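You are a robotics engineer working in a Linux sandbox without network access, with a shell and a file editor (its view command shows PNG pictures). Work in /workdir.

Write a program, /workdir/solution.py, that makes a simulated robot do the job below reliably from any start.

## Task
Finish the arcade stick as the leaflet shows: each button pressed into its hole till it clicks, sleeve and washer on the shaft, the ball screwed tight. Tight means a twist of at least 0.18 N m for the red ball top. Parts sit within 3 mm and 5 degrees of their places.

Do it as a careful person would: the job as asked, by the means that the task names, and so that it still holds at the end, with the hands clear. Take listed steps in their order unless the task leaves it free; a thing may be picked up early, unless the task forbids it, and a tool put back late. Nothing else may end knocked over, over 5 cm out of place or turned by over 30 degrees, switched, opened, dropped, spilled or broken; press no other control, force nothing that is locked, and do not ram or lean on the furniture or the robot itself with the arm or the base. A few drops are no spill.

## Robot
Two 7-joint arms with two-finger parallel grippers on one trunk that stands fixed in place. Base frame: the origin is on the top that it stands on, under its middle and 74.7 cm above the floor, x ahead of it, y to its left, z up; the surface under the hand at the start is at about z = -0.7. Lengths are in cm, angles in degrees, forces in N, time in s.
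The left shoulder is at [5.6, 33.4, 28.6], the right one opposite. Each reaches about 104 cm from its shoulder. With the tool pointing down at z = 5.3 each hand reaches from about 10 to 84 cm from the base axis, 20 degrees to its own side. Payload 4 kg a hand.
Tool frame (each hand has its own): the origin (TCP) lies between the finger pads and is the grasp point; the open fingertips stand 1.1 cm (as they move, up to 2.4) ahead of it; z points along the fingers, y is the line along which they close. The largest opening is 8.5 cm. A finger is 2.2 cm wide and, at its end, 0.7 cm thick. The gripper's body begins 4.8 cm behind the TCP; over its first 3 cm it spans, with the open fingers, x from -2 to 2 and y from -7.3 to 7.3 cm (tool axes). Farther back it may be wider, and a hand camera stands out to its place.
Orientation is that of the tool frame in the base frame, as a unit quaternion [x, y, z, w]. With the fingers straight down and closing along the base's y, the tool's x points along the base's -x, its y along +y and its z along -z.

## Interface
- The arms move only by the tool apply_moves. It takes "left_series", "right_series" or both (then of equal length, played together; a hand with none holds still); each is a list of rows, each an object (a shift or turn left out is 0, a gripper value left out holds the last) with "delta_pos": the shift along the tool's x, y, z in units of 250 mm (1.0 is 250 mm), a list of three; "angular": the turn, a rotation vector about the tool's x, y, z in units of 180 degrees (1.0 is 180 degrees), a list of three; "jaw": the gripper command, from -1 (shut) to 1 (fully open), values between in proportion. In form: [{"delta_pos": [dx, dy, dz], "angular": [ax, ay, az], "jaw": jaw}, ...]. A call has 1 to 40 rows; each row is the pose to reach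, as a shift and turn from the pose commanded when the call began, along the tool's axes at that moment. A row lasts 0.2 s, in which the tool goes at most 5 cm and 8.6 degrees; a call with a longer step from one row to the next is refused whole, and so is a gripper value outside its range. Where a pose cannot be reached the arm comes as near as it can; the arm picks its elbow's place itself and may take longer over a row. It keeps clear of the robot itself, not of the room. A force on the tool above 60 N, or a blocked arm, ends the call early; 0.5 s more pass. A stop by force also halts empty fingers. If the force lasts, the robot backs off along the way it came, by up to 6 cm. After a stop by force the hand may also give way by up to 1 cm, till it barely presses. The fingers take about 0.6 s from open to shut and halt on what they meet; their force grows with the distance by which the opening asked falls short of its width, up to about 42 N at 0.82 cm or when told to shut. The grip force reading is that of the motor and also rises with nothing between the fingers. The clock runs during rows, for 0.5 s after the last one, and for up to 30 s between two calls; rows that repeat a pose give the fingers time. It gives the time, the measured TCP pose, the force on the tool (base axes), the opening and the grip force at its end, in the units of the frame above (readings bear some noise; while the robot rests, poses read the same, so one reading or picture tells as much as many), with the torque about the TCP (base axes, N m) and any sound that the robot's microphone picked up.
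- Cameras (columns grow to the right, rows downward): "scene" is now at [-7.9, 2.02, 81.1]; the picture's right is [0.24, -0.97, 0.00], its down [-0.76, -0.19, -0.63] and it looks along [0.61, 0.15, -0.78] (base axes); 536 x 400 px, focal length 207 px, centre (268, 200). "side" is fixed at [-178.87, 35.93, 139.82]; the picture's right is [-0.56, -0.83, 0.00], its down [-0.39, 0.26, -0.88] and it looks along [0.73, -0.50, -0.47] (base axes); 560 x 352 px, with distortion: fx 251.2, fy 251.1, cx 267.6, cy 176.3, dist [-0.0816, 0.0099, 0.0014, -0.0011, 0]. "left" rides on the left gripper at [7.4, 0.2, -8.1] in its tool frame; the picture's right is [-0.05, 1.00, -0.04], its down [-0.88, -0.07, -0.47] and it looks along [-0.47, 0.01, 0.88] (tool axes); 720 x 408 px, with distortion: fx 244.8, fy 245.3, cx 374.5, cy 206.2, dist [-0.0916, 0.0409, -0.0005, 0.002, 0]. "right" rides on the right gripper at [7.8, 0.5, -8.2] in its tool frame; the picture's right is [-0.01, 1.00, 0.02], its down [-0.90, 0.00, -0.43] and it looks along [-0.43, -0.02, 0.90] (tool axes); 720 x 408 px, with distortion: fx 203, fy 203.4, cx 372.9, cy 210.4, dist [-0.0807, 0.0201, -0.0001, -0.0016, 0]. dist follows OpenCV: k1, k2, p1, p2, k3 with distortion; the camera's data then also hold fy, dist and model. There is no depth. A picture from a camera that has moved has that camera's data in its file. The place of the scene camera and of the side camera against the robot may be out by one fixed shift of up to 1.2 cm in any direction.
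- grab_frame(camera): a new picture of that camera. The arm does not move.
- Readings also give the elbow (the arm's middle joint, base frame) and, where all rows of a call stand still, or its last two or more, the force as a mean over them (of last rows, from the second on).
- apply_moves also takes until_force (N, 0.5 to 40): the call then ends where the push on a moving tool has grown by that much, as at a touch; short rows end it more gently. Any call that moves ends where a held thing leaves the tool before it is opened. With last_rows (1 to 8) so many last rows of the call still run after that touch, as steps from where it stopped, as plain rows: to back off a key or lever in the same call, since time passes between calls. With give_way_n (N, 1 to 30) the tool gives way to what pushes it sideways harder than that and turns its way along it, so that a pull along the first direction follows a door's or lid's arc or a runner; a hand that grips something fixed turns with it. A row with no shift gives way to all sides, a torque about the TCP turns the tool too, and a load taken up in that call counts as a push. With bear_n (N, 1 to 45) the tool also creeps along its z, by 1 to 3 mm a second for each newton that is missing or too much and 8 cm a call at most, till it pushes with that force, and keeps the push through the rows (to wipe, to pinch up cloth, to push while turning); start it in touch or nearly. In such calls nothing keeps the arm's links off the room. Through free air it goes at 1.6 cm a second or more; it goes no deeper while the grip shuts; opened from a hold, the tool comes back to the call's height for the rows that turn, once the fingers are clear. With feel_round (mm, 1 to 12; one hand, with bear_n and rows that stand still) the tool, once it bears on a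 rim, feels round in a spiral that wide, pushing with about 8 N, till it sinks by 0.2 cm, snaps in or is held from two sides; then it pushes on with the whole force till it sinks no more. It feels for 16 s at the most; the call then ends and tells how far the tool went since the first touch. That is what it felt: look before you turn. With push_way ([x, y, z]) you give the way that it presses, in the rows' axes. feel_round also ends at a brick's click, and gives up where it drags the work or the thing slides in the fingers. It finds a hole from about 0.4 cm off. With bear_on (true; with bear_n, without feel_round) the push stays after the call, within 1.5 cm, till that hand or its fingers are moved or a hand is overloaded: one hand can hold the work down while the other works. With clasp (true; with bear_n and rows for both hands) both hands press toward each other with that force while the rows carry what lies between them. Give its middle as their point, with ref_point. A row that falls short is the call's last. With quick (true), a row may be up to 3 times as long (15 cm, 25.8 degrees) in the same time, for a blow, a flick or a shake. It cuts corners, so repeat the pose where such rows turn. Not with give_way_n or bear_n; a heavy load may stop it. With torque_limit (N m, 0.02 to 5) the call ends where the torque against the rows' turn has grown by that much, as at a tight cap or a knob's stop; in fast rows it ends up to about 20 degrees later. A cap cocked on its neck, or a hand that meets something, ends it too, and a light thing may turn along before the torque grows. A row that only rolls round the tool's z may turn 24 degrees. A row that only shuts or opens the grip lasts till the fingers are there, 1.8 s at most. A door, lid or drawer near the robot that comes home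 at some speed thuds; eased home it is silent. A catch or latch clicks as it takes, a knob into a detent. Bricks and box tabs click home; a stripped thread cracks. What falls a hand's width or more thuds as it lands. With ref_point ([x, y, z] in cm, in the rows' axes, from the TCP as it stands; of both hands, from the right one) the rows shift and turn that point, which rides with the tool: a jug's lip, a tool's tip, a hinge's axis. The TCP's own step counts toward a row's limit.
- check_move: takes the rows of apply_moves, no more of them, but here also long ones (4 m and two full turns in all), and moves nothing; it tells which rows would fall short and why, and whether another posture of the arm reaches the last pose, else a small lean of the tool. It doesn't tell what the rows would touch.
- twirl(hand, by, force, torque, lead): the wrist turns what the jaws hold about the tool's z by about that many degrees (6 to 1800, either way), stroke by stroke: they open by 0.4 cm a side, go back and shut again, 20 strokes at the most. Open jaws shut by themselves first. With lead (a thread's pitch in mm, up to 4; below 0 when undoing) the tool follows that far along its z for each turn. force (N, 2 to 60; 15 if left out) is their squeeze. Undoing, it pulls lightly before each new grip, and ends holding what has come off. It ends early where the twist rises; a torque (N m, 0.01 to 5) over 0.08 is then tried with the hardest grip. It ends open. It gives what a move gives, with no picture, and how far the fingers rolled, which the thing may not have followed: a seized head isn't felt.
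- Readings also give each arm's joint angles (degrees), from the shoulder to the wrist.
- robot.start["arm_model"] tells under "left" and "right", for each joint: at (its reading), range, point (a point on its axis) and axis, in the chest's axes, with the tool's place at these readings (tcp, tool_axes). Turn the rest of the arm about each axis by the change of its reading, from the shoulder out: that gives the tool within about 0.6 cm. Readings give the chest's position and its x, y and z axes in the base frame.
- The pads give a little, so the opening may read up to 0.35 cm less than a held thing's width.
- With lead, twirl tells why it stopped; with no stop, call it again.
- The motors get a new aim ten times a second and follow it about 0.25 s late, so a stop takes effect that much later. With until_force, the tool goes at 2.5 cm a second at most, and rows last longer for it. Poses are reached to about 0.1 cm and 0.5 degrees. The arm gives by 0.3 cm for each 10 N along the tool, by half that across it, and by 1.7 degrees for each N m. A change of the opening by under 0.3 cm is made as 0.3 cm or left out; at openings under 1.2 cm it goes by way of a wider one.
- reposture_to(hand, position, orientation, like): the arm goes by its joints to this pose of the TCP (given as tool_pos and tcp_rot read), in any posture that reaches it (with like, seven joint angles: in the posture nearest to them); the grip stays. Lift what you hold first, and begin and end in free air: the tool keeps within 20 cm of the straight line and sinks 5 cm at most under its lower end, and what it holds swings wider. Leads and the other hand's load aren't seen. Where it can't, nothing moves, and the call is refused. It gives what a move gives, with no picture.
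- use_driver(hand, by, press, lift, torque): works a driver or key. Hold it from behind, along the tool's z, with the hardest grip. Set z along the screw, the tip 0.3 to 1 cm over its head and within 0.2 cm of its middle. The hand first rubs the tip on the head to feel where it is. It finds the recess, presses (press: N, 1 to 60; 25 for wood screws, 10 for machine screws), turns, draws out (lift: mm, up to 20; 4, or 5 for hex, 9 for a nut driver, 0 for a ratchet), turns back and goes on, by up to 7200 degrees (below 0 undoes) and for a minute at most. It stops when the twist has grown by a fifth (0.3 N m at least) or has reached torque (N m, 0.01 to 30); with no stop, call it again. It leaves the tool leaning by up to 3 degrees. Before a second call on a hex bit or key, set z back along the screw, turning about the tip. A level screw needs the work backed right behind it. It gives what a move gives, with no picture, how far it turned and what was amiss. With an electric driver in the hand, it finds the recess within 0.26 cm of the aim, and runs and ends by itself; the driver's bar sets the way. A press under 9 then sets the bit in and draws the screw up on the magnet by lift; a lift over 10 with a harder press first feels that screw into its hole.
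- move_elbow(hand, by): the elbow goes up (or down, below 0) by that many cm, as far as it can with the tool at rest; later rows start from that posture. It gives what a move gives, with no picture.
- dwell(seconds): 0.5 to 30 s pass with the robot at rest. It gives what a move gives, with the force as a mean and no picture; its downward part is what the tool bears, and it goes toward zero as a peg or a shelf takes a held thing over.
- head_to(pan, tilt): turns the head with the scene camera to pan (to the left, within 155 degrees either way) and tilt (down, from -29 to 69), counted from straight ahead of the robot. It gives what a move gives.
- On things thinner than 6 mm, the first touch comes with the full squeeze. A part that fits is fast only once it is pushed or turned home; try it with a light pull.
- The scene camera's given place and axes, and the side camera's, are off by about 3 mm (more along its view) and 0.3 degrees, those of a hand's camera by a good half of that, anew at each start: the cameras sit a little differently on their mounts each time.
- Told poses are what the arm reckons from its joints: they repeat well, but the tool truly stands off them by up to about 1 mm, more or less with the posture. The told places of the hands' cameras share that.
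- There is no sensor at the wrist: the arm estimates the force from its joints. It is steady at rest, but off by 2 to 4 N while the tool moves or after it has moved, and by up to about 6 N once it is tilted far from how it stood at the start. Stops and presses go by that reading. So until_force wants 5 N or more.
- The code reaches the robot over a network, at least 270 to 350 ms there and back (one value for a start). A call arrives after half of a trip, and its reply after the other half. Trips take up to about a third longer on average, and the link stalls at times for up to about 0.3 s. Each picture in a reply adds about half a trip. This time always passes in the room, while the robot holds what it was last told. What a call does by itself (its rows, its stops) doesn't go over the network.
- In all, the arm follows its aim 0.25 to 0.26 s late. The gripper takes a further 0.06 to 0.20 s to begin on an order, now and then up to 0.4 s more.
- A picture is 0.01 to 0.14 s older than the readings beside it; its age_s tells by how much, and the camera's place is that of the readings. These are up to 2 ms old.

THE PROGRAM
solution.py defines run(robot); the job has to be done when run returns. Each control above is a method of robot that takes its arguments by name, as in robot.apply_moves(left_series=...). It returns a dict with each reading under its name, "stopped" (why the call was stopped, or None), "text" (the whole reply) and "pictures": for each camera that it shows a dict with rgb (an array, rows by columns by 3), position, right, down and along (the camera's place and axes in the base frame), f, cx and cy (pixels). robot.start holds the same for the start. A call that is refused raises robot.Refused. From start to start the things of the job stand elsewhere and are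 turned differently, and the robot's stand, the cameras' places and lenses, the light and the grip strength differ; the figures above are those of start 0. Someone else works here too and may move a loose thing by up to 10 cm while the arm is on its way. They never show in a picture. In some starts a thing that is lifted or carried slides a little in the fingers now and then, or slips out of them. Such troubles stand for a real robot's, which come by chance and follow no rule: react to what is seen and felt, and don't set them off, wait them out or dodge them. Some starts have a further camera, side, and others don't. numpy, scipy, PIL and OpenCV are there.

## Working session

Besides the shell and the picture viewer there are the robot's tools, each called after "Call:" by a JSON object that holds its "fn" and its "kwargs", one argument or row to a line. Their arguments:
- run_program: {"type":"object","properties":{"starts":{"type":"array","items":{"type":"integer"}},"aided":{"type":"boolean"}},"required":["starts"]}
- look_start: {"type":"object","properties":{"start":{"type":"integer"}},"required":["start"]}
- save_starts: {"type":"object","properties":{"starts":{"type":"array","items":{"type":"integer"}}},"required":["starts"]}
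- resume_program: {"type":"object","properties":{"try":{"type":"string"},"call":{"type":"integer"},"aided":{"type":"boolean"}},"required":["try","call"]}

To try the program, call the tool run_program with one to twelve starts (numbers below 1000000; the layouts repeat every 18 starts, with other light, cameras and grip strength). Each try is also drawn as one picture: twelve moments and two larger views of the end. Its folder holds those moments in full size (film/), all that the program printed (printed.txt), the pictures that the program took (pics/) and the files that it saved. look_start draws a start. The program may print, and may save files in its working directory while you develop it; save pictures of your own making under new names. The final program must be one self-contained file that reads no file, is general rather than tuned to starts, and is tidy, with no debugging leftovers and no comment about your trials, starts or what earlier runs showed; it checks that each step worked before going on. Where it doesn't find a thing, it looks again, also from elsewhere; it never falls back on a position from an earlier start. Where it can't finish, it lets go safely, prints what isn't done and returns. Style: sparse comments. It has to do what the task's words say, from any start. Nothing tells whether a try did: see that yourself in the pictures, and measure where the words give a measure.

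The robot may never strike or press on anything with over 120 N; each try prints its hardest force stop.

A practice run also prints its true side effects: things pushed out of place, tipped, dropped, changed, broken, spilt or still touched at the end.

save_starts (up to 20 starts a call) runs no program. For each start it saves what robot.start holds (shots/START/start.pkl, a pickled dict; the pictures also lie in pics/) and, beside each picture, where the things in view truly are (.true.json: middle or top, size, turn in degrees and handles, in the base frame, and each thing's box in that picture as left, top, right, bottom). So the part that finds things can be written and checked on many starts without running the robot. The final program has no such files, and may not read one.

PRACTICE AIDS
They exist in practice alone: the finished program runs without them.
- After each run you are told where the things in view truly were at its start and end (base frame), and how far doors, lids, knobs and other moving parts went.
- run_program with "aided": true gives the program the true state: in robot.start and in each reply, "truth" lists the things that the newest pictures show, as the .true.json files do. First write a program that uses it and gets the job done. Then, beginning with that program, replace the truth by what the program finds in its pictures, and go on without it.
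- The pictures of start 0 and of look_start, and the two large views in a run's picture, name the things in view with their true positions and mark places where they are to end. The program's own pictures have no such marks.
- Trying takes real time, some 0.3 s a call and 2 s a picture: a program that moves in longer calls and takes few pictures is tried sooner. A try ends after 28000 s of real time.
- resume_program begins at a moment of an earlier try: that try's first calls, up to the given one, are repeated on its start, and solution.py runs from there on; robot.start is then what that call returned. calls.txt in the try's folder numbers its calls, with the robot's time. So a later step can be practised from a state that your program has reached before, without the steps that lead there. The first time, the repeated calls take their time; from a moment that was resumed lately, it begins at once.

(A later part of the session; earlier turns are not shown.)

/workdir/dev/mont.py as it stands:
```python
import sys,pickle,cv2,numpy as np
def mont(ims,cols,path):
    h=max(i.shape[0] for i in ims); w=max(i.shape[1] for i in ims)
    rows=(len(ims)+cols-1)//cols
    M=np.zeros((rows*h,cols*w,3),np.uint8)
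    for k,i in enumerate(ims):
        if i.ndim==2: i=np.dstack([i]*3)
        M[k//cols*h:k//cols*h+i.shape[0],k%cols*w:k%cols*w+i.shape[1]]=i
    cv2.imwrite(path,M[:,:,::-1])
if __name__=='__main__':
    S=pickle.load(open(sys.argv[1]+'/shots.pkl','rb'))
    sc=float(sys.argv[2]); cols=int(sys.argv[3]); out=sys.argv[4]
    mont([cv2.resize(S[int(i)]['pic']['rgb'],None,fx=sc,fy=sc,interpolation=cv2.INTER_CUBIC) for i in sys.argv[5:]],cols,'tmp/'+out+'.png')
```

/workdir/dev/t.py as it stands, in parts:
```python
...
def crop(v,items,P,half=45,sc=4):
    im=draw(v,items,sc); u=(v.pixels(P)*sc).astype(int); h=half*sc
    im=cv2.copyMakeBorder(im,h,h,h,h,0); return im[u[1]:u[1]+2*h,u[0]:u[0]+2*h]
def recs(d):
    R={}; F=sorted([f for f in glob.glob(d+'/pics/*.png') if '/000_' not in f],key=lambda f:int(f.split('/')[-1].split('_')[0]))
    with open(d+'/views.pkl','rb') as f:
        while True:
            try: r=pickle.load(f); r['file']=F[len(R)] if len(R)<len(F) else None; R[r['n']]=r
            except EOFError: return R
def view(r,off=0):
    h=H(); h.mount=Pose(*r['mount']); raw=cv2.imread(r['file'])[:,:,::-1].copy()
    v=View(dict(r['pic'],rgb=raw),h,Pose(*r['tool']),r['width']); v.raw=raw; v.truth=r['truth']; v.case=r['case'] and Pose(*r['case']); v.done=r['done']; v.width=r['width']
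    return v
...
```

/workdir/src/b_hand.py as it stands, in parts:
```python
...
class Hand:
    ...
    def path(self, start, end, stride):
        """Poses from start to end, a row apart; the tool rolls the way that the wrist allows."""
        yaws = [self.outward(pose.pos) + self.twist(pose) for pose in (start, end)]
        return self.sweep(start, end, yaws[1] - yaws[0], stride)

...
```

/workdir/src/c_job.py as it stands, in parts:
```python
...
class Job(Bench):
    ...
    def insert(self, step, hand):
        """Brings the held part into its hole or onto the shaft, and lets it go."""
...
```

Call:
{"fn": "run_program", "kwargs": {
  "starts": [22,23,27,28,29,30,31,32,33,34],
  "aided": true
}}

```text
start 22: the program ran to its end; ended at 941 s after 388 calls; force stops 0; side effects: none; picture: runs/017_start22/film.png
truly, at the start (base frame, cm): arcade stick case middle [54.5, -7.9, 4.1], turned -123.0 degrees; shaft sleeve middle [70.7, -31.6, 1.9], turned 163.0 degrees; dust washer middle [74.1, -24.3, 1.1], turned -57.0 degrees; large red button middle [31.2, -4.4, 1.8], turned -77.0 degrees; large yellow button middle [27.6, 8.8, 1.8], turned 146.0 degrees; large green button middle [34.2, 13.2, 1.8], turned -101.0 degrees; large blue button middle [25.2, 3.1, 1.8], turned 166.0 degrees; large white button middle [37.9, 8.6, 1.8], turned 66.0 degrees; large red button middle [33.6, 2.1, 1.8], turned 156.0 degrees; large yellow button middle [48.6, 17.7, 1.3], turned 173.0 degrees; large green button middle [37.8, 18.0, 1.8], turned 119.0 degrees; small orange button middle [73.0, -14.4, 1.8], turned 33.0 degrees; small purple button middle [67.3, -17.9, 1.8], turned 80.0 degrees; small white button middle [65.4, -24.3, 1.8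], turned -69.0 degrees; red ball top middle [76.2, -17.5, 1.8], turned 2.0 degrees; arcade stick leaflet middle [33.9, -30.9, 12.9], turned 147.0 degrees
truly, at the end (base frame, cm): arcade stick case middle [54.5, -7.9, 4.1], turned -123.0 degrees; shaft sleeve middle [58.0, 0.8, 5.9], turned -113.0 degrees; dust washer middle [58.1, 0.8, 4.3], turned -22.0 degrees; large red button middle [49.9, -8.2, 3.9], turned 12.0 degrees; large yellow button middle [53.5, -10.6, 3.9], turned -176.0 degrees; large green button middle [51.3, -13.9, 3.9], turned -162.0 degrees; large blue button middle [48.6, -16.9, 3.9], turned 114.0 degrees; large white button middle [50.9, -4.1, 3.9], turned 60.0 degrees; large red button middle [54.5, -6.4, 3.9], turned 165.0 degrees; large yellow button middle [47.7, -11.6, 3.9], turned 147.0 degrees; large green button middle [45.0, -14.6, 3.9], turned 117.0 degrees; small orange button middle [58.3, -13.7, 3.9], turned 93.0 degrees; small purple button middle [56.2, -17.1, 3.9], turned 145.0 degrees; small white button middle [54.0, -20.4, 3.9], turned -55.0 degrees; red ball top middle [58.0, 0.8, 9.2], turned -10.0 degrees; arcade stick leaflet middle [33.9, -30.9, 12.9], turned 147.0 degrees
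done 14 sim 941 real 1251 cpu 39 MB 187

start 23: the program ran to its end; ended at 985 s after 398 calls; force stops 0; side effects: none; picture: runs/017_start23/film.png
truly, at the start (base frame, cm): arcade stick case middle [54.5, -1.8, 4.1], turned -34.0 degrees; shaft sleeve middle [70.4, -32.9, 1.9], turned -98.0 degrees; dust washer middle [76.0, -24.9, 1.1], turned -38.0 degrees; large red button middle [24.9, 7.6, 1.9], turned -3.0 degrees; large yellow button middle [37.7, 12.0, 1.9], turned 128.0 degrees; large green button middle [27.1, 12.3, 1.9], turned -146.0 degrees; large blue button middle [42.5, 26.7, 1.4], turned 120.0 degrees; large white button middle [37.1, 21.1, 1.9], turned -16.0 degrees; large red button middle [28.7, 4.1, 1.9], turned 5.0 degrees; large yellow button middle [30.6, 19.1, 1.9], turned -65.0 degrees; large green button middle [34.1, 6.8, 1.9], turned 52.0 degrees; small orange button middle [68.4, -21.5, 1.9], turned -174.0 degrees; small purple button middle [63.4, -26.5, 1.9], turned -10.0 degrees; small white button middle [74.8, -12.4, 1.9], turned -24.0 degrees; red ball top middle [80.7, -20.5, 1.9], turned -139.0 degrees; button tray middle [33.0, 13.5, 0.2], turned 139.0 degrees
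truly, at the end (base frame, cm): arcade stick case middle [54.5, -1.9, 4.1], turned -34.0 degrees; shaft sleeve middle [45.8, 1.7, 5.9], turned -118.0 degrees; dust washer middle [45.9, 1.7, 4.3], turned 8.0 degrees; large red button middle [54.8, -6.5, 3.9], turned 100.0 degrees; large yellow button middle [57.1, -2.9, 3.9], turned 129.0 degrees; large green button middle [61.1, -11.4, 3.9], turned 89.0 degrees; large blue button middle [63.5, -7.8, 3.9], turned 36.0 degrees; large white button middle [50.6, -5.5, 3.9], turned -88.0 degrees; large red button middle [53.0, -1.9, 3.9], turned 55.0 degrees; large yellow button middle [58.1, -8.7, 3.9], turned 171.0 degrees; large green button middle [60.5, -5.1, 3.9], turned 67.0 degrees; small orange button middle [60.3, 1.9, 3.9], turned 171.0 degrees; small purple button middle [63.7, -0.3, 3.9], turned -83.0 degrees; small white button middle [67.0, -2.5, 3.9], turned -70.0 degrees; red ball top middle [45.8, 1.7, 9.2], turned -97.0 degrees; arcade stick leaflet middle [34.1, -24.7, 13.0], turned 143.0 degrees
done 14 sim 985 real 1286 cpu 43 MB 190

start 27: the program ran to its end; ended at 921 s after 383 calls; force stops 0; side effects: none; picture: runs/017_start27/film.png
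truly, at the start (base frame, cm): arcade stick case middle [48.6, 9.4, 3.6], turned 141.0 degrees; shaft sleeve middle [59.5, -24.2, 1.4], turned -99.0 degrees; dust washer middle [67.2, -18.2, 0.6], turned 152.0 degrees; large red button middle [19.4, 22.4, 1.3], turned -10.0 degrees; large yellow button middle [12.6, 19.0, 1.3], turned -77.0 degrees; large green button middle [33.3, 24.4, 1.3], turned 24.0 degrees; large blue button middle [26.8, 33.5, 1.3], turned -145.0 degrees; large white button middle [24.6, 27.1, 1.3], turned 41.0 degrees; large red button middle [17.2, 13.8, 1.3], turned 139.0 degrees; large yellow button middle [27.8, 19.7, 1.3], turned 166.0 degrees; large green button middle [24.1, 17.0, 1.3], turned -79.0 degrees; small orange button middle [55.0, -15.7, 1.3], turned -28.0 degrees; small purple button middle [70.2, -10.5, 1.3], turned 27.0 degrees; small white button middle [62.4, -13.9, 1.3], turned 49.0 degrees; red ball top middle [73.8, -16.3, 1.3], turned 31.0 degrees; arcade stick leaflet middle [22.9, -19.3, 12.4], turned 134.0 degrees
truly, at the end (base frame, cm): arcade stick case middle [48.6, 9.4, 3.6], turned 141.0 degrees; shaft sleeve middle [56.9, 5.0, 5.4], turned -77.0 degrees; dust washer middle [56.9, 5.0, 3.8], turned -151.0 degrees; large red button middle [50.1, 9.3, 3.3], turned -55.0 degrees; large yellow button middle [45.7, 16.5, 3.3], turned -163.0 degrees; large green button middle [43.0, 13.2, 3.3], turned 45.0 degrees; large blue button middle [40.2, 16.2, 3.3], turned 151.0 degrees; large white button middle [52.8, 12.6, 3.3], turned 48.0 degrees; large red button middle [48.8, 14.0, 3.3], turned 86.0 degrees; large yellow button middle [46.1, 10.7, 3.3], turned 167.0 degrees; large green button middle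 [42.9, 19.5, 3.3], turned -118.0 degrees; small orange button middle [42.4, 6.2, 3.3], turned 59.0 degrees; small purple button middle [39.3, 8.7, 3.3], turned 3.0 degrees; small white button middle [36.2, 11.2, 3.3], turned 133.0 degrees; red ball top middle [56.9, 5.0, 8.7], turned 113.0 degrees
done 14 sim 920 real 1213 cpu 41 MB 187

start 28: the program ran to its end; ended at 942 s after 390 calls; force stops 0; side effects: none; picture: runs/017_start28/film.png
truly, at the start (base frame, cm): arcade stick case middle [56.0, -4.2, 3.4], turned -123.0 degrees; shaft sleeve middle [68.9, -35.6, 1.2], turned 138.0 degrees; dust washer middle [77.1, -29.6, 0.5], turned 136.0 degrees; large red button middle [45.2, 22.1, 1.2], turned -150.0 degrees; large yellow button middle [26.2, 12.3, 1.2], turned 142.0 degrees; large green button middle [33.8, 18.8, 1.2], turned -44.0 degrees; large blue button middle [37.0, 10.5, 1.2], turned 40.0 degrees; large white button middle [30.9, 14.3, 1.2], turned 176.0 degrees; large red button middle [32.1, 6.8, 1.2], turned -1.0 degrees; large yellow button middle [40.5, 27.1, 1.2], turned 36.0 degrees; large green button middle [37.5, 15.9, 1.2], turned -175.0 degrees; small orange button middle [67.4, -27.9, 1.2], turned 164.0 degrees; small purple button middle [77.5, -16.9, 1.2], turned -142.0 degrees; small white button middle [72.3, -23.4, 1.2], turned -23.0 degrees; red ball top middle [80.8, -24.3, 1.2], turned 161.0 degrees; arcade stick leaflet middle [29.0, -26.2, 12.3], turned 134.0 degrees
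truly, at the end (base frame, cm): arcade stick case middle [56.0, -4.2, 3.4], turned -123.0 degrees; shaft sleeve middle [59.4, 4.5, 5.2], turned 155.0 degrees; dust washer middle [59.4, 4.5, 3.7], turned -178.0 degrees; large red button middle [56.0, -2.8, 3.2], turned 128.0 degrees; large yellow button middle [55.0, -6.9, 3.2], turned -157.0 degrees; large green button middle [52.8, -10.3, 3.2], turned -64.0 degrees; large blue button middle [50.2, -13.3, 3.2], turned -22.0 degrees; large white button middle [52.4, -0.4, 3.2], turned 179.0 degrees; large red button middle [51.4, -4.6, 3.2], turned -26.0 degrees; large yellow button middle [49.2, -7.9, 3.2], turned 5.0 degrees; large green button middle [46.6, -11.0, 3.2], turned -136.0 degrees; small orange button middle [59.9, -10.0, 3.2], turned -141.0 degrees; small purple button middle [57.7, -13.4, 3.2], turned -131.0 degrees; small white button middle [55.6, -16.8, 3.2], turned -12.0 degrees; red ball top middle [59.4, 4.5, 8.6], turned 157.0 degrees
done 14 sim 942 real 1231 cpu 47 MB 187

start 29: the program ran to its end; ended at 987 s after 416 calls; force stops 0; side effects: none; picture: runs/017_start29/film.png
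truly, at the start (base frame, cm): arcade stick case middle [42.5, -0.2, 4.2], turned 133.0 degrees; shaft sleeve middle [59.6, -24.5, 2.0], turned -121.0 degrees; dust washer middle [68.0, -19.4, 1.3], turned -46.0 degrees; large red button middle [16.1, 9.6, 2.0], turned 121.0 degrees; large yellow button middle [27.8, 20.0, 2.0], turned 39.0 degrees; large green button middle [23.8, 22.8, 2.0], turned -65.0 degrees; large blue button middle [40.1, 26.3, 1.5], turned -30.0 degrees; large white button middle [18.4, 18.3, 2.0], turned -39.0 degrees; large red button middle [25.7, 11.8, 2.0], turned -34.0 degrees; large yellow button middle [31.1, 32.7, 1.5], turned 176.0 degrees; large green button middle [21.1, 5.4, 2.0], turned 81.0 degrees; small orange button middle [70.7, -7.5, 2.0], turned 19.0 degrees; small purple button middle [65.0, -14.1, 2.0], turned -60.0 degrees; small white button middle [59.2, -15.8, 2.0], turned -114.0 degrees; red ball top middle [74.2, -13.1, 2.0], turned 58.0 degrees; arcade stick leaflet middle [24.4, -21.5, 13.1], turned 153.0 degrees
truly, at the end (base frame, cm): arcade stick case middle [42.5, -0.2, 4.2], turned 133.0 degrees; shaft sleeve middle [50.1, -5.6, 6.0], turned -92.0 degrees; dust washer middle [50.1, -5.7, 4.5], turned 3.0 degrees; large red button middle [43.3, 4.4, 4.0], turned 52.0 degrees; large yellow button middle [40.2, 1.5, 4.0], turned -78.0 degrees; large green button middle [38.3, 10.7, 4.0], turned -127.0 degrees; large blue button middle [35.1, 7.7, 4.0], turned -104.0 degrees; large white button middle [47.1, 2.5, 4.0], turned -128.0 degrees; large red button middle [43.9, -0.5, 4.0], turned -133.0 degrees; large yellow button middle [40.6, 7.3, 4.0], turned 35.0 degrees; large green button middle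 [37.4, 4.4, 4.0], turned 70.0 degrees; small orange button middle [36.0, -2.5, 4.0], turned -22.0 degrees; small purple button middle [33.2, 0.4, 4.0], turned 25.0 degrees; small white button middle [30.5, 3.3, 4.0], turned 32.0 degrees; red ball top middle [50.1, -5.6, 9.4], turned 49.0 degrees
done 14 sim 987 real 1214 cpu 47 MB 202

start 30: the program ran to its end; ended at 913 s after 379 calls; force stops 0; side effects: none; picture: runs/017_start30/film.png
truly, at the start (base frame, cm): arcade stick case middle [54.0, -2.1, 4.4], turned 52.0 degrees; shaft sleeve middle [68.1, -25.0, 2.2], turned -172.0 degrees; dust washer middle [73.5, -21.1, 1.5], turned 130.0 degrees; large red button middle [28.1, 18.0, 2.2], turned -122.0 degrees; large yellow button middle [27.6, 11.9, 2.2], turned -86.0 degrees; large green button middle [24.1, 7.3, 2.2], turned 104.0 degrees; large blue button middle [28.0, 3.9, 2.2], turned -43.0 degrees; large white button middle [35.4, 16.4, 2.2], turned -68.0 degrees; large red button middle [39.8, 20.5, 2.2], turned 126.0 degrees; large yellow button middle [34.1, 24.0, 2.2], turned -105.0 degrees; large green button middle [33.3, 8.6, 2.2], turned 97.0 degrees; small orange button middle [62.0, -18.7, 2.2], turned -159.0 degrees; small purple button middle [68.1, -16.7, 2.2], turned 150.0 degrees; small white button middle [72.3, -9.8, 2.2], turned 179.0 degrees; red ball top middle [79.2, -18.1, 2.2], turned 10.0 degrees; arcade stick leaflet middle [32.7, -24.5, 13.3], turned 145.0 degrees
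truly, at the end (base frame, cm): arcade stick case middle [54.0, -2.1, 4.4], turned 52.0 degrees; shaft sleeve middle [49.7, -10.4, 6.2], turned -141.0 degrees; dust washer middle [49.6, -10.4, 4.7], turned 175.0 degrees; large red button middle [58.7, -2.2, 4.2], turned -144.0 degrees; large yellow button middle [61.1, 0.9, 4.2], turned -26.0 degrees; large green button middle [64.1, 3.7, 4.2], turned 83.0 degrees; large blue button middle [60.7, 6.4, 4.2], turned 63.0 degrees; large white button middle [57.3, -6.2, 4.2], turned -71.0 degrees; large red button middle [53.9, -3.5, 4.2], turned 74.0 degrees; large yellow button middle [55.3, 0.5, 4.2], turned -163.0 degrees; large green button middle [57.8, 3.6, 4.2], turned 171.0 degrees; small orange button middle [50.7, 4.1, 4.2], turned -67.0 degrees; small purple button middle [53.2, 7.2, 4.2], turned 175.0 degrees; small white button middle [55.7, 10.3, 4.2], turned -81.0 degrees; red ball top middle [49.7, -10.4, 9.5], turned 57.0 degrees; arcade stick leaflet middle [32.7, -24.5, 13.3], turned 145.0 degrees
done 14 sim 913 real 1209 cpu 40 MB 186

start 31: the program ran to its end; ended at 944 s after 378 calls; force stops 0; side effects: none; picture: runs/017_start31/film.png
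truly, at the start (base frame, cm): arcade stick case middle [46.9, -8.2, 4.0], turned -41.0 degrees; shaft sleeve middle [65.5, -33.7, 1.8], turned -4.0 degrees; dust washer middle [68.8, -30.2, 1.1], turned -51.0 degrees; large red button middle [28.5, 9.6, 1.8], turned -74.0 degrees; large yellow button middle [31.0, 14.0, 1.8], turned 45.0 degrees; large green button middle [19.8, 11.5, 1.8], turned 28.0 degrees; large blue button middle [39.3, 17.1, 1.8], turned -179.0 degrees; large white button middle [24.9, 15.0, 1.8], turned 173.0 degrees; large red button middle [34.7, 22.2, 1.8], turned 18.0 degrees; large yellow button middle [27.1, 20.2, 1.8], turned -65.0 degrees; large green button middle [23.3, 5.5, 1.8], turned -166.0 degrees; small orange button middle [58.4, -32.1, 1.8], turned 53.0 degrees; small purple button middle [61.9, -26.1, 1.8], turned 90.0 degrees; small white button middle [66.9, -21.0, 1.8], turned -138.0 degrees; red ball top middle [72.4, -26.7, 1.8], turned -70.0 degrees; arcade stick leaflet middle [26.3, -25.1, 12.9], turned 138.0 degrees
truly, at the end (base frame, cm): arcade stick case middle [46.8, -8.3, 4.0], turned -41.0 degrees; shaft sleeve middle [38.7, -3.6, 5.8], turned 9.0 degrees; dust washer middle [38.6, -3.6, 4.3], turned -14.0 degrees; large red button middle [45.4, -8.1, 3.8], turned -41.0 degrees; large yellow button middle [49.3, -9.7, 3.8], turned 38.0 degrees; large green button middle [52.1, -18.6, 3.8], turned 48.0 degrees; large blue button middle [54.9, -15.4, 3.8], turned -167.0 degrees; large white button middle [42.5, -11.4, 3.8], turned 131.0 degrees; large red button middle [46.5, -12.9, 3.8], turned 50.0 degrees; large yellow button middle [49.5, -15.5, 3.8], turned 177.0 degrees; large green button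 middle [52.3, -12.3, 3.8], turned -159.0 degrees; small orange button middle [53.1, -5.3, 3.8], turned 65.0 degrees; small purple button middle [56.1, -7.9, 3.8], turned 106.0 degrees; small white button middle [59.1, -10.5, 3.8], turned -138.0 degrees; red ball top middle [38.7, -3.6, 9.1], turned -145.0 degrees; teal t-shirt middle [72.6, -59.2, 4.0], its own corners (two of the hem, then the upper outer ends) [[79.0, -52.3, -0.1], [73.1, -61.2, -0.2], [70.0, -44.2, 0.8], [81.7, -59.0, -0.3]], the middle of its top edge [62.3, -64.1, 0.1], 12% lying open
done 14 sim 944 real 1225 cpu 40 MB 188

start 32: the program ran to its end; ended at 509 s after 227 calls; force stops 0; side effects: none; picture: runs/017_start32/film.png
truly, at the start (base frame, cm): arcade stick case middle [50.3, -6.1, 3.6], turned -45.0 degrees; shaft sleeve middle [66.5, -31.2, 1.3], turned 33.0 degrees; dust washer middle [73.4, -27.1, 0.6], turned -57.0 degrees; large red button middle [29.4, 16.4, 1.3], turned 45.0 degrees; large yellow button middle [35.5, 18.9, 1.3], turned -173.0 degrees; large green button middle [24.5, 10.9, 1.3], turned 167.0 degrees; large blue button middle [47.4, 23.2, 0.8], turned 120.0 degrees; large white button middle [33.9, 7.1, 1.3], turned -19.0 degrees; large red button middle [37.3, 11.3, 1.3], turned -10.0 degrees; large yellow button middle [28.3, 4.1, 1.3], turned -9.0 degrees; large green button middle [40.7, 20.6, 1.3], turned 37.0 degrees; small orange button middle [60.3, -26.2, 1.3], turned 3.0 degrees; small purple button middle [74.0, -18.7, 1.3], turned 80.0 degrees; small white button middle [69.0, -18.3, 1.3], turned 6.0 degrees; red ball top middle [78.0, -23.8, 1.3], turned 115.0 degrees; arcade stick leaflet middle [30.9, -23.9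, 12.4], turned 130.0 degrees
truly, at the end (base frame, cm): arcade stick case middle [50.3, -6.1, 3.6], turned -45.0 degrees; shaft sleeve middle [66.5, -31.2, 1.3], turned 33.0 degrees; dust washer middle [73.4, -27.1, 0.6], turned -57.0 degrees; large red button middle [29.4, 16.4, 1.3], turned 45.0 degrees; large yellow button middle [35.5, 18.9, 1.3], turned -173.0 degrees; large green button middle [24.5, 10.9, 1.3], turned 167.0 degrees; large blue button middle [47.4, 23.2, 0.8], turned 120.0 degrees; large white button middle [33.9, 7.1, 1.3], turned -19.0 degrees; large red button middle [37.3, 11.3, 1.3], turned -10.0 degrees; large yellow button middle [28.3, 4.1, 1.3], turned -9.0 degrees; large green button middle [40.7, 20.6, 1.3], turned 37.0 degrees; small orange button middle [68.9, -25.6, 1.0], turned -59.0 degrees; small purple button middle [74.0, -18.7, 1.3], turned 80.0 degrees; small white button middle [69.0, -18.3, 1.3], turned 6.0 degrees; red ball top middle [78.0, -23.8, 1.3], turned 115.0 degrees
The small orange button: it is nowhere to be seen.
The small orange button: it is nowhere to be seen.
The small orange button: it is nowhere to be seen.
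The small orange button: it is nowhere to be seen.
Stopped: the small orange button could not be fitted. Not done: small orange button, small purple button, small white button, upper red button, upper yellow button, upper green button, upper blue button, lower white button, lower red button, lower yellow button, lower green button, sleeve, washer, ball top.
done 0 sim 508 real 521 cpu 52 MB 188

start 33: the program ran to its end; ended at 966 s after 383 calls; force stops 0; side effects: none; picture: runs/017_start33/film.png
truly, at the start (base frame, cm): arcade stick case middle [51.4, -2.3, 3.5], turned 51.0 degrees; shaft sleeve middle [61.2, -28.0, 1.3], turned 66.0 degrees; dust washer middle [69.3, -24.7, 0.6], turned -55.0 degrees; large red button middle [29.1, 11.6, 1.3], turned 34.0 degrees; large yellow button middle [31.1, 18.3, 1.3], turned -13.0 degrees; large green button middle [31.7, 25.0, 1.3], turned 159.0 degrees; large blue button middle [45.7, 18.8, 0.8], turned 113.0 degrees; large white button middle [19.0, 9.1, 1.3], turned 28.0 degrees; large red button middle [24.7, 6.6, 1.3], turned -110.0 degrees; large yellow button middle [24.7, 21.5, 1.3], turned 68.0 degrees; large green button middle [22.7, 16.0, 1.3], turned -50.0 degrees; small orange button middle [70.5, -14.9, 1.3], turned 41.0 degrees; small purple button middle [63.5, -20.0, 1.3], turned 96.0 degrees; small white button middle [60.1, -23.1, 1.3], turned -119.0 degrees; red ball top middle [75.1, -21.4, 1.3], turned 131.0 degrees; arcade stick leaflet middle [27.8, -24.9, 12.4], turned 131.0 degrees
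truly, at the end (base frame, cm): arcade stick case middle [51.4, -2.3, 3.5], turned 51.0 degrees; shaft sleeve middle [47.0, -10.6, 5.3], turned 47.0 degrees; dust washer middle [47.0, -10.6, 3.8], turned -5.0 degrees; large red button middle [51.3, -3.7, 3.3], turned 41.0 degrees; large yellow button middle [52.7, 0.3, 3.3], turned -38.0 degrees; large green button middle [61.5, 3.4, 3.3], turned 154.0 degrees; large blue button middle [58.1, 6.1, 3.3], turned 174.0 degrees; large white button middle [54.6, -6.4, 3.3], turned -50.0 degrees; large red button middle [56.0, -2.4, 3.3], turned -133.0 degrees; large yellow button middle [58.5, 0.7, 3.3], turned -42.0 degrees; large green button middle [55.2, 3.4, 3.3], turned -87.0 degrees; small orange button middle [48.1, 3.9, 3.3], turned 68.0 degrees; small purple button middle [50.6, 7.0, 3.3], turned 122.0 degrees; small white button middle [53.2, 10.1, 3.3], turned -65.0 degrees; red ball top middle [47.0, -10.6, 8.7], turned -176.0 degrees
done 14 sim 966 real 1247 cpu 41 MB 187

start 34: the program ran to its end; ended at 939 s after 391 calls; force stops 0; side effects: none; picture: runs/017_start34/film.png
truly, at the start (base frame, cm): arcade stick case middle [43.0, -0.9, 4.2], turned 53.0 degrees; shaft sleeve middle [63.3, -27.8, 2.0], turned 122.0 degrees; dust washer middle [66.4, -22.7, 1.2], turned -47.0 degrees; large red button middle [15.7, 20.3, 1.9], turned 121.0 degrees; large yellow button middle [25.0, 30.6, 1.9], turned -80.0 degrees; large green button middle [13.5, 14.3, 1.9], turned 118.0 degrees; large blue button middle [28.7, 20.3, 1.9], turned 157.0 degrees; large white button middle [20.2, 21.5, 1.9], turned -4.0 degrees; large red button middle [19.7, 10.2, 1.9], turned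 10.0 degrees; large yellow button middle [40.1, 20.1, 1.4], turned 6.0 degrees; large green button middle [25.1, 13.5, 1.9], turned 97.0 degrees; small orange button middle [65.9, -12.3, 1.9], turned 133.0 degrees; small purple button middle [53.2, -24.2, 1.9], turned -7.0 degrees; small white button middle [60.4, -16.8, 1.9], turned 146.0 degrees; red ball top middle [72.0, -19.3, 1.9], turned 167.0 degrees; arcade stick leaflet middle [23.6, -24.8, 13.0], turned 141.0 degrees
truly, at the end (base frame, cm): arcade stick case middle [43.0, -0.9, 4.2], turned 53.0 degrees; shaft sleeve middle [38.9, -9.4, 6.0], turned 144.0 degrees; dust washer middle [38.9, -9.3, 4.4], turned -20.0 degrees; large red button middle [42.9, -2.3, 3.9], turned 119.0 degrees; large yellow button middle [44.1, 1.7, 3.9], turned -97.0 degrees; large green button middle [52.9, 5.2, 3.9], turned -170.0 degrees; large blue button middle [49.4, 7.8, 3.9], turned 55.0 degrees; large white button middle [46.3, -4.9, 3.9], turned -83.0 degrees; large red button middle [47.6, -0.9, 3.9], turned -1.0 degrees; large yellow button middle [50.0, 2.3, 3.9], turned 34.0 degrees; large green button middle [46.5, 4.9, 3.9], turned -5.0 degrees; small orange button middle [39.5, 5.2, 3.9], turned 152.0 degrees; small purple button middle [41.9, 8.4, 3.9], turned 16.0 degrees; small white button middle [44.3, 11.6, 3.9], turned -140.0 degrees; red ball top middle [38.9, -9.4, 9.3], turned -138.0 degrees; teal t-shirt middle [75.8, -50.9, 4.1], its own corners (two of the hem, then the upper outer ends) [[81.1, -43.1, 0.1], [76.5, -52.8, -0.1], [70.9, -36.5, 1.0], [84.7, -49.3, -0.1]], the middle of its top edge [66.3, -57.4, 0.2], 12% lying open
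done 14 sim 939 real 1202 cpu 43 MB 186
```

```bash
cd /workdir && for d in runs/017_*; do echo "== $d"; grep -h "EVENT\|MISHAP\|search\|touched\|above \[\]\|width\|feel\|felt" $d/log.txt | grep -v "^$" | cut -c1-170 | head -12; grep -h " held " $d/log.txt | grep -v "slide 0.00" | cut -c1-150 | head -4; done; grep -h "search" runs/017_start32/log.txt | head -3
```

```text
== runs/017_start22
371 724s feel 3.97
372 732s felt [0.03 0.02 3.96] stopped in row 5 (right hand): it sank and bears again, or is held from two sides; the commanded pose is now the measured one
64 163s held [-0.48 0.00 3.39] slide 0.20 0.33 0.67 TRUTH-est [0.08 -0.03 -0.05] size [2.80 2.80 3.30] tilt 0 foot_top_z [5.80 9.10]
88 204s held [0.03 0.00 3.10] slide 0.20 0.41 0.69 TRUTH-est [0.08 -0.01 -0.13] size [2.80 2.80 3.30] tilt 0 foot_top_z [5.80 9.10]
334 654s held [-0.05 0.00 3.81] slide 0.10 0.45 0.63 TRUTH-est [0.06 -0.03 -0.05] size [1.30 1.30 3.40] tilt 0 foot_top_z [10.20 13.60]
347 677s held [-0.04 0.00 1.57] slide 0.10 0.45 0.64 TRUTH-est [0.06 -0.03 -0.05] size [3.80 3.80 0.30] tilt 0 foot_top_z [1.00 1.30]
== runs/017_start23
59 152s above []
64 158s search [[0.84 [72.04 -28.34 0.32]]]
381 772s feel 3.87
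382 778s felt [-0.13 -0.10 3.86] stopped in row 5 (right hand): it sank and bears again, or is held from two sides; the commanded pose is now the measured one
268 527s held [0.07 0.00 3.27] slide 0.15 0.49 0.76 TRUTH-est [-0.08 -0.07 -0.25] size [3.40 3.40 3.30] tilt 0 foot_top_z [5.60 9.00]
340 686s held [-0.06 0.00 3.74] slide 0.15 0.38 0.61 TRUTH-est [-0.04 0.06 -0.19] size [1.30 1.30 3.40] tilt 0 foot_top_z [0.20 3.60]
379 768s held [-0.67 0.00 2.72] slide 0.15 0.71 0.93 TRUTH-est [-0.07 0.08 -0.09] size [3.50 3.50 3.30] tilt 0 foot_top_z [10.10 13.40]
382 778s felt [-0.13 -0.10 3.86] stopped in row 5 (right hand): it sank and bears again, or is held from two sides; the commanded pose is now the meas
== runs/017_start27
366 706s feel 4.06
367 714s felt [0.02 -0.02 4.04] stopped in row 5 (right hand): it sank and bears again, or is held from two sides; the commanded pose is now the measured one
64 163s held [0.01 0.00 3.27] slide 0.20 0.34 0.60 TRUTH-est [0.08 0.13 -0.12] size [2.80 2.80 3.30] tilt 0 foot_top_z [5.40 8.70]
367 714s felt [0.02 -0.02 4.04] stopped in row 5 (right hand): it sank and bears again, or is held from two sides; the commanded pose is now the measu
== runs/017_start28
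107 235s above []
112 242s search [[0.78 [71.03 -28.50 -0.35]]]
373 730s feel 4.00
374 737s felt [0.03 0.03 3.96] stopped in row 5 (right hand): it sank and bears again, or is held from two sides; the commanded pose is now the measured one
144 307s held [-0.02 0.00 3.09] slide 0.25 0.37 0.70 TRUTH-est [-0.05 0.10 -0.22] size [3.40 3.40 3.30] tilt 0 foot_top_z [-0.50 2.90]
148 315s held [-0.02 0.00 3.09] slide 0.15 0.34 0.71 TRUTH-est [0.06 0.08 -0.27] size [3.40 3.40 3.30] tilt 0 foot_top_z [5.10 8.40]
237 483s held [0.01 0.00 3.20] slide 0.15 0.40 0.62 TRUTH-est [0.08 -0.01 -0.10] size [3.40 3.40 3.30] tilt 0 foot_top_z [-0.50 2.80]
241 491s held [0.01 0.00 3.20] slide 0.15 0.38 0.56 TRUTH-est [0.08 0.07 -0.15] size [3.40 3.40 3.30] tilt 0 foot_top_z [5.20 8.60]
== runs/017_start29
260 523s search [[0.78 [16.01 9.59 0.34]] [0.76 [16.03 9.54 0.53]]]
341 668s search []
345 676s search []
350 688s search [[0.70 [59.67 -24.43 0.08]]]
399 774s feel 4.11
400 783s felt [0.04 -0.05 4.09] stopped in row 5 (right hand): it sank and bears again, or is held from two sides; the commanded pose is now the measured one
60 153s held [-0.43 0.00 3.35] slide 0.55 0.24 0.80 TRUTH-est [-0.03 -0.12 -0.86] size [2.80 2.80 3.30] tilt 0 foot_top_z [0.30 3.60]
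64 162s held [-0.43 0.00 3.35] slide 0.50 0.26 0.52 TRUTH-est [-0.16 -0.16 -0.89] size [2.80 2.80 3.30] tilt 0 foot_top_z [5.20 8.50]
88 202s held [-0.03 0.00 3.15] slide 0.15 0.37 0.59 TRUTH-est [-0.02 0.04 -0.17] size [2.80 2.80 3.30] tilt 0 foot_top_z [5.90 9.20]
191 389s held [0.07 0.00 3.23] slide 0.10 0.47 0.66 TRUTH-est [0.17 -0.01 -0.05] size [3.40 3.40 3.30] tilt 1 foot_top_z [6.30 9.70]
== runs/017_start30
362 698s feel 3.98
363 709s felt [-0.03 -0.08 3.90] stopped in row 5 (right hand): it sank and bears again, or is held from two sides; the commanded pose is now the measured one
84 190s held [-0.03 0.00 3.22] slide 0.10 0.48 0.63 TRUTH-est [0.08 -0.02 -0.06] size [2.80 2.80 3.30] tilt 0 foot_top_z [0.50 3.80]
88 198s held [-0.03 0.00 3.22] slide 0.10 0.45 0.60 TRUTH-est [0.10 -0.07 -0.10] size [2.80 2.80 3.30] tilt 0 foot_top_z [6.10 9.50]
363 709s felt [-0.03 -0.08 3.90] stopped in row 5 (right hand): it sank and bears again, or is held from two sides; the commanded pose is now the meas
== runs/017_start31
361 731s feel 4.15
362 738s felt [-0.09 -0.04 4.11] stopped in row 5 (right hand): it sank and bears again, or is held from two sides; the commanded pose is now the measured one
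159 336s held [-0.04 0.00 3.20] slide 0.10 0.52 0.73 TRUTH-est [0.05 0.02 -0.19] size [3.40 3.40 3.30] tilt 1 foot_top_z [5.60 9.00]
324 655s held [0.02 0.00 3.75] slide 0.15 0.44 0.60 TRUTH-est [0.04 0.02 -0.10] size [1.30 1.30 3.40] tilt 0 foot_top_z [10.00 13.40]
362 738s felt [-0.09 -0.04 4.11] stopped in row 5 (right hand): it sank and bears again, or is held from two sides; the commanded pose is now the meas
== runs/017_start32
59 152s above []
64 158s search []
69 172s search []
73 179s search []
78 191s search []
82 198s search []
86 207s search []
91 218s search []
95 225s search []
99 235s search []
104 245s search []
104 245s MISHAP it is nowhere to be seen
== runs/017_start33
366 754s feel 4.08
367 762s felt [0.07 0.03 3.99] stopped in row 5 (right hand): it sank and bears again, or is held from two sides; the commanded pose is now the measured one
183 381s held [0.13 0.00 3.18] slide 0.40 0.24 0.56 TRUTH-est [-0.01 -0.08 -0.44] size [3.40 3.40 3.30] tilt 0 foot_top_z [4.80 8.20]
367 762s felt [0.07 0.03 3.99] stopped in row 5 (right hand): it sank and bears again, or is held from two sides; the commanded pose is now the measur
== runs/017_start34
296 571s above []
301 586s search [[0.73 [18.28 11.27 0.28]] [0.53 [18.16 11.18 0.71]]]
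374 722s feel 4.01
375 734s felt [-0.01 0.01 3.98] stopped in row 5 (right hand): it sank and bears again, or is held from two sides; the commanded pose is now the measured one
206 406s held [0.05 0.00 3.17] slide 0.55 0.29 0.66 TRUTH-est [0.00 0.05 -0.54] size [3.40 3.40 3.30] tilt 0 foot_top_z [5.50 8.80]
273 523s held [0.03 0.00 3.21] slide 0.10 0.54 0.70 TRUTH-est [-0.03 0.01 -0.08] size [3.40 3.40 3.30] tilt 0 foot_top_z [-0.20 3.10]
337 653s held [0.02 0.00 3.78] slide 0.10 0.49 0.65 TRUTH-est [0.03 0.00 -0.10] size [1.30 1.30 3.40] tilt 1 foot_top_z [10.20 13.60]
375 734s felt [-0.01 0.01 3.98] stopped in row 5 (right hand): it sank and bears again, or is held from two sides; the commanded pose is now the measu
64 158s search []
69 172s search []
73 179s search []
```

```bash
cd /workdir && sed -n 8,24p runs/017_start32/log.txt | cut -c1-200; cat > tmp/v1.py <<'E'
import sys; sys.path.insert(0,'dev')
from t import *
R=recs('runs/017_start32')
ims=[]
for n,r in R.items():
    T=[t for t in r['truth'] if 'orange' in t['name']]
    if T and 45<n<70:
        print(n,r['hand'],T[0]['centre'],T[0]['tilt'],T[0].get('yaw'),r['tool'][0])
        v=view(r); ims.append(crop(v,[],np.array(T[0]['centre']),60,3))
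cv2.imwrite('tmp/o.png',np.hstack(ims[:4])[:,:,::-1])
E
python3 tmp/v1.py
```

```text
52 133s stock [[ball top 0.73 [37.16 11.33 -0.41]] [ball top 0.66 [29.20 16.32 -0.53]] [small white button 0.66 [34.38 7.10 -0.31]] [lower red button 1.01 [37.43 11.27 -0.28]] [lower red button 0.96 [
52 133s ===== small orange button
52 133s candidates [[1.03 [60.23 -26.26 -0.35]]]
52 133s plan right 0.00 twist 0.00 z [0.00 0.00 -1.00] gap 3.22 9.00 strain 0.00
54 143s above [[0.89 [60.17 -26.29 -0.25]]]
54 143s plan right 0.35 twist -55.00 z [0.00 0.00 -1.00] gap 5.05 0.57 strain 0.00
56 148s near [60.15 -26.31 -0.32] [-0.02 -0.02 -0.07] [0.88 0.01] TRUTH-est [8.75 0.71 -0.33] size [2.80 2.80 3.30] tilt 82 foot_top_z [-0.90 2.90]
56 148s plan right 0.00 twist 0.00 z [0.00 0.00 -1.00] gap 3.26 9.00 strain 0.00
59 152s above []
64 158s search []
69 172s search []
73 179s search []
78 191s search []
82 198s search []
86 207s search []
91 218s search []
95 225s search []
50 right [60.3, -26.2, 1.3] 0 3.0 [ 73.39 -28.04  17.59]
52 right [60.3, -26.2, 1.3] 0 3.0 [ 72.09 -19.33  17.62]
54 right [60.3, -26.2, 1.3] 0 3.0 [ 57.12 -22.15  11.42]
56 right [68.9, -25.6, 1.0] 82 -59.0 [ 60.16 -26.35   6.56]
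59 right [68.9, -25.6, 1.0] 82 -59.0 [ 57.07 -22.18  11.49]
62 right [68.9, -25.6, 1.0] 82 -59.0 [ 60.9  -31.02  19.12]
64 right [68.9, -25.6, 1.0] 82 -59.0 [ 59.63 -21.51  19.12]
67 left [68.9, -25.6, 1.0] 82 -59.0 [51.57 21.5  33.85]
69 left [68.9, -25.6, 1.0] 82 -59.0 [44.47  6.33 33.99]
```

View /workdir/tmp/o.png

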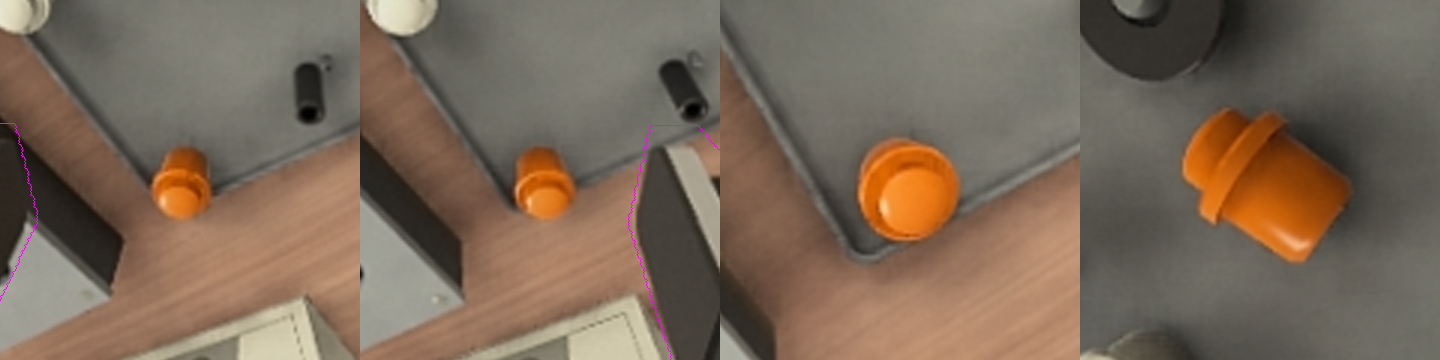

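```bash
cd /workdir && grep -h "scatter" runs/016_start*/log.txt | cut -c1-170; tail -1 runs/016_start7/states.txt | cut -c1-200; grep -h "start 32\|orange" runs/017_start32/printed.txt | head -3; python3 - <<'E'
import sys; sys.path.insert(0,'dev')
from t import *
R=recs('runs/017_start32')
for t in R[64]['truth']: print(t)
E
```

```text
52 131s ===== scatter small orange button
70 168s scattered TRUTH-est [-1.44 -0.95 -0.31] size [2.80 2.80 3.30] tilt 82 foot_top_z [-0.50 3.80]
70 168s ===== scatter small purple button
88 200s scattered TRUTH-est [-0.55 -0.36 -0.29] size [2.80 2.80 3.30] tilt 82 foot_top_z [-0.80 3.10]
88 200s ===== scatter small white button
106 233s scattered TRUTH-est [-0.66 -0.57 -0.28] size [2.80 2.80 3.30] tilt 82 foot_top_z [3.90 7.50]
106 233s ===== scatter lower white button
52 129s ===== scatter small orange button
70 168s scattered TRUTH-est [-1.02 -0.23 -0.28] size [2.80 2.80 3.30] tilt 82 foot_top_z [-1.30 3.00]
70 168s ===== scatter small purple button
88 201s scattered TRUTH-est [-2.75 1.54 -74.00] size [2.80 2.80 3.30] tilt 0 foot_top_z [-75.00 -71.60]
88 201s ===== scatter small white button
106 233s scattered TRUTH-est [-0.76 -0.64 -0.31] size [2.80 2.80 3.30] tilt 82 foot_top_z [2.70 7.00]
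106 233s ===== scatter lower white button
124 265s scattered TRUTH-est [0.05 -1.58 -0.05] size [3.40 3.40 3.30] tilt 82 foot_top_z [-1.40 3.80]
124 265s ===== scatter upper red button
142 302s scattered TRUTH-est [-4.10 7.23 -0.06] size [3.40 3.40 3.30] tilt 0 foot_top_z [-0.50 2.90]
142 302s ===== scatter sleeve
161 344s scattered TRUTH-est [-0.80 -0.50 -1.05] size [1.30 1.30 3.40] tilt 90 foot_top_z [-1.20 0.60]
161 344s ===== scatter washer
179 373s scattered TRUTH-est [56.03 41.86 -74.01] size [3.80 3.80 0.30] tilt 0 foot_top_z [-75.00 -74.70]
179 373s ===== scatter ball top
197 404s scattered TRUTH-est [-2.94 -0.61 -0.01] size [3.50 3.50 3.30] tilt 159 foot_top_z [-1.10 3.60]
224 466s scattered TRUTH-est [-0.10 0.20 0.00] size [3.50 3.50 3.30] tilt 144 foot_top_z [-1.40 3.90]
52 129s ===== scatter small orange button
70 167s scattered TRUTH-est [-0.53 -0.38 -0.34] size [2.80 2.80 3.30] tilt 82 foot_top_z [-1.00 2.90]
70 167s ===== scatter small purple button
88 198s scattered TRUTH-est [-0.85 -0.30 -0.31] size [2.80 2.80 3.30] tilt 82 foot_top_z [-1.50 2.40]
88 198s ===== scatter small white button
106 230s scattered TRUTH-est [-0.69 -0.78 -0.32] size [2.80 2.80 3.30] tilt 82 foot_top_z [3.00 7.00]
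106 230s ===== scatter lower white button
124 261s scattered TRUTH-est [0.51 1.16 0.00] size [3.40 3.40 3.30] tilt 0 foot_top_z [-0.40 3.00]
124 261s ===== scatter upper red button
142 298s scattered TRUTH-est [4.11 -0.10 -0.07] size [3.40 3.40 3.30] tilt 82 foot_top_z [-1.10 3.70]
142 298s ===== scatter sleeve
161 336s scattered TRUTH-est [-1.16 -0.36 -1.05] size [1.30 1.30 3.40] tilt 90 foot_top_z [-1.00 0.60]
161 336s ===== scatter washer
179 366s scattered TRUTH-est [-0.07 -0.02 -0.02] size [3.80 3.80 0.30] tilt 0 foot_top_z [-0.90 -0.60]
179 366s ===== scatter ball top
197 400s scattered TRUTH-est [0.12 -0.02 0.02] size [3.50 3.50 3.30] tilt 52 foot_top_z [-1.30 4.00]
224 459s scattered TRUTH-est [-1.00 -0.50 -0.10] size [3.50 3.50 3.30] tilt 143 foot_top_z [-1.20 3.90]
238 {'case': ([45.58473212865086, -5.482845850524774, 3.6671826695892373], [[-0.7568752843556114, -0.6535593346679491, -1.7266587853700362e-11], [0.6535593346679491, -0.7568752843556112, 2.75737147066
The small orange button: it is nowhere to be seen.
The small orange button: it is nowhere to be seen.
The small orange button: it is nowhere to be seen.
{'name': 'arcade stick case', 'centre': [50.3, -6.1, 3.6], 'size': [30.0, 19.0, 8.8], 'yaw': -45.0, 'tilt': 0, 'foot_top_z': [-0.8, 8.0]}
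{'name': 'shaft sleeve', 'centre': [66.5, -31.2, 1.3], 'size': [1.3, 1.3, 3.4], 'yaw': 33.0, 'tilt': 0, 'foot_top_z': [-0.3, 3.0]}
{'name': 'dust washer', 'centre': [73.4, -27.1, 0.6], 'size': [3.8, 3.8, 0.3], 'yaw': -57.0, 'tilt': 0, 'foot_top_z': [0.5, 0.8]}
{'name': 'large red button', 'centre': [29.4, 16.4, 1.3], 'size': [3.4, 3.4, 3.3], 'yaw': 45.0, 'tilt': 0, 'foot_top_z': [-0.3, 3.0]}
{'name': 'large yellow button', 'centre': [35.5, 18.9, 1.3], 'size': [3.4, 3.4, 3.3], 'yaw': -173.0, 'tilt': 0, 'foot_top_z': [-0.3, 3.0]}
{'name': 'large green button', 'centre': [24.5, 10.9, 1.3], 'size': [3.4, 3.4, 3.3], 'yaw': 167.0, 'tilt': 0, 'foot_top_z': [-0.3, 3.0]}
{'name': 'large blue button', 'centre': [47.4, 23.2, 0.8], 'size': [3.4, 3.4, 3.3], 'yaw': 120.0, 'tilt': 0, 'foot_top_z': [-0.8, 2.5]}
{'name': 'large white button', 'centre': [33.9, 7.1, 1.3], 'size': [3.4, 3.4, 3.3], 'yaw': -19.0, 'tilt': 0, 'foot_top_z': [-0.3, 3.0]}
{'name': 'large red button', 'centre': [37.3, 11.3, 1.3], 'size': [3.4, 3.4, 3.3], 'yaw': -10.0, 'tilt': 0, 'foot_top_z': [-0.3, 3.0]}
{'name': 'large yellow button', 'centre': [28.3, 4.1, 1.3], 'size': [3.4, 3.4, 3.3], 'yaw': -9.0, 'tilt': 0, 'foot_top_z': [-0.3, 3.0]}
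{'name': 'large green button', 'centre': [40.7, 20.6, 1.3], 'size': [3.4, 3.4, 3.3], 'yaw': 37.0, 'tilt': 0, 'foot_top_z': [-0.3, 3.0]}
{'name': 'small orange button', 'centre': [68.9, -25.6, 1.0], 'size': [2.8, 2.8, 3.3], 'yaw': -59.0, 'tilt': 82, 'foot_top_z': [-0.9, 2.9]}
{'name': 'small purple button', 'centre': [74.0, -18.7, 1.3], 'size': [2.8, 2.8, 3.3], 'yaw': 80.0, 'tilt': 0, 'foot_top_z': [-0.3, 3.0]}
{'name': 'small white button', 'centre': [69.0, -18.3, 1.3], 'size': [2.8, 2.8, 3.3], 'yaw': 6.0, 'tilt': 0, 'foot_top_z': [-0.3, 3.0]}
{'name': 'red ball top', 'centre': [78.0, -23.8, 1.3], 'size': [3.5, 3.5, 3.3], 'yaw': 115.0, 'tilt': 0, 'foot_top_z': [-0.3, 3.0]}
{'name': 'stick parts tray', 'centre': [71.2, -24.1, 0.1], 'size': [16.0, 24.0, 1.8], 'yaw': 129.0, 'tilt': 0, 'foot_top_z': [-0.8, 1.0]}
```

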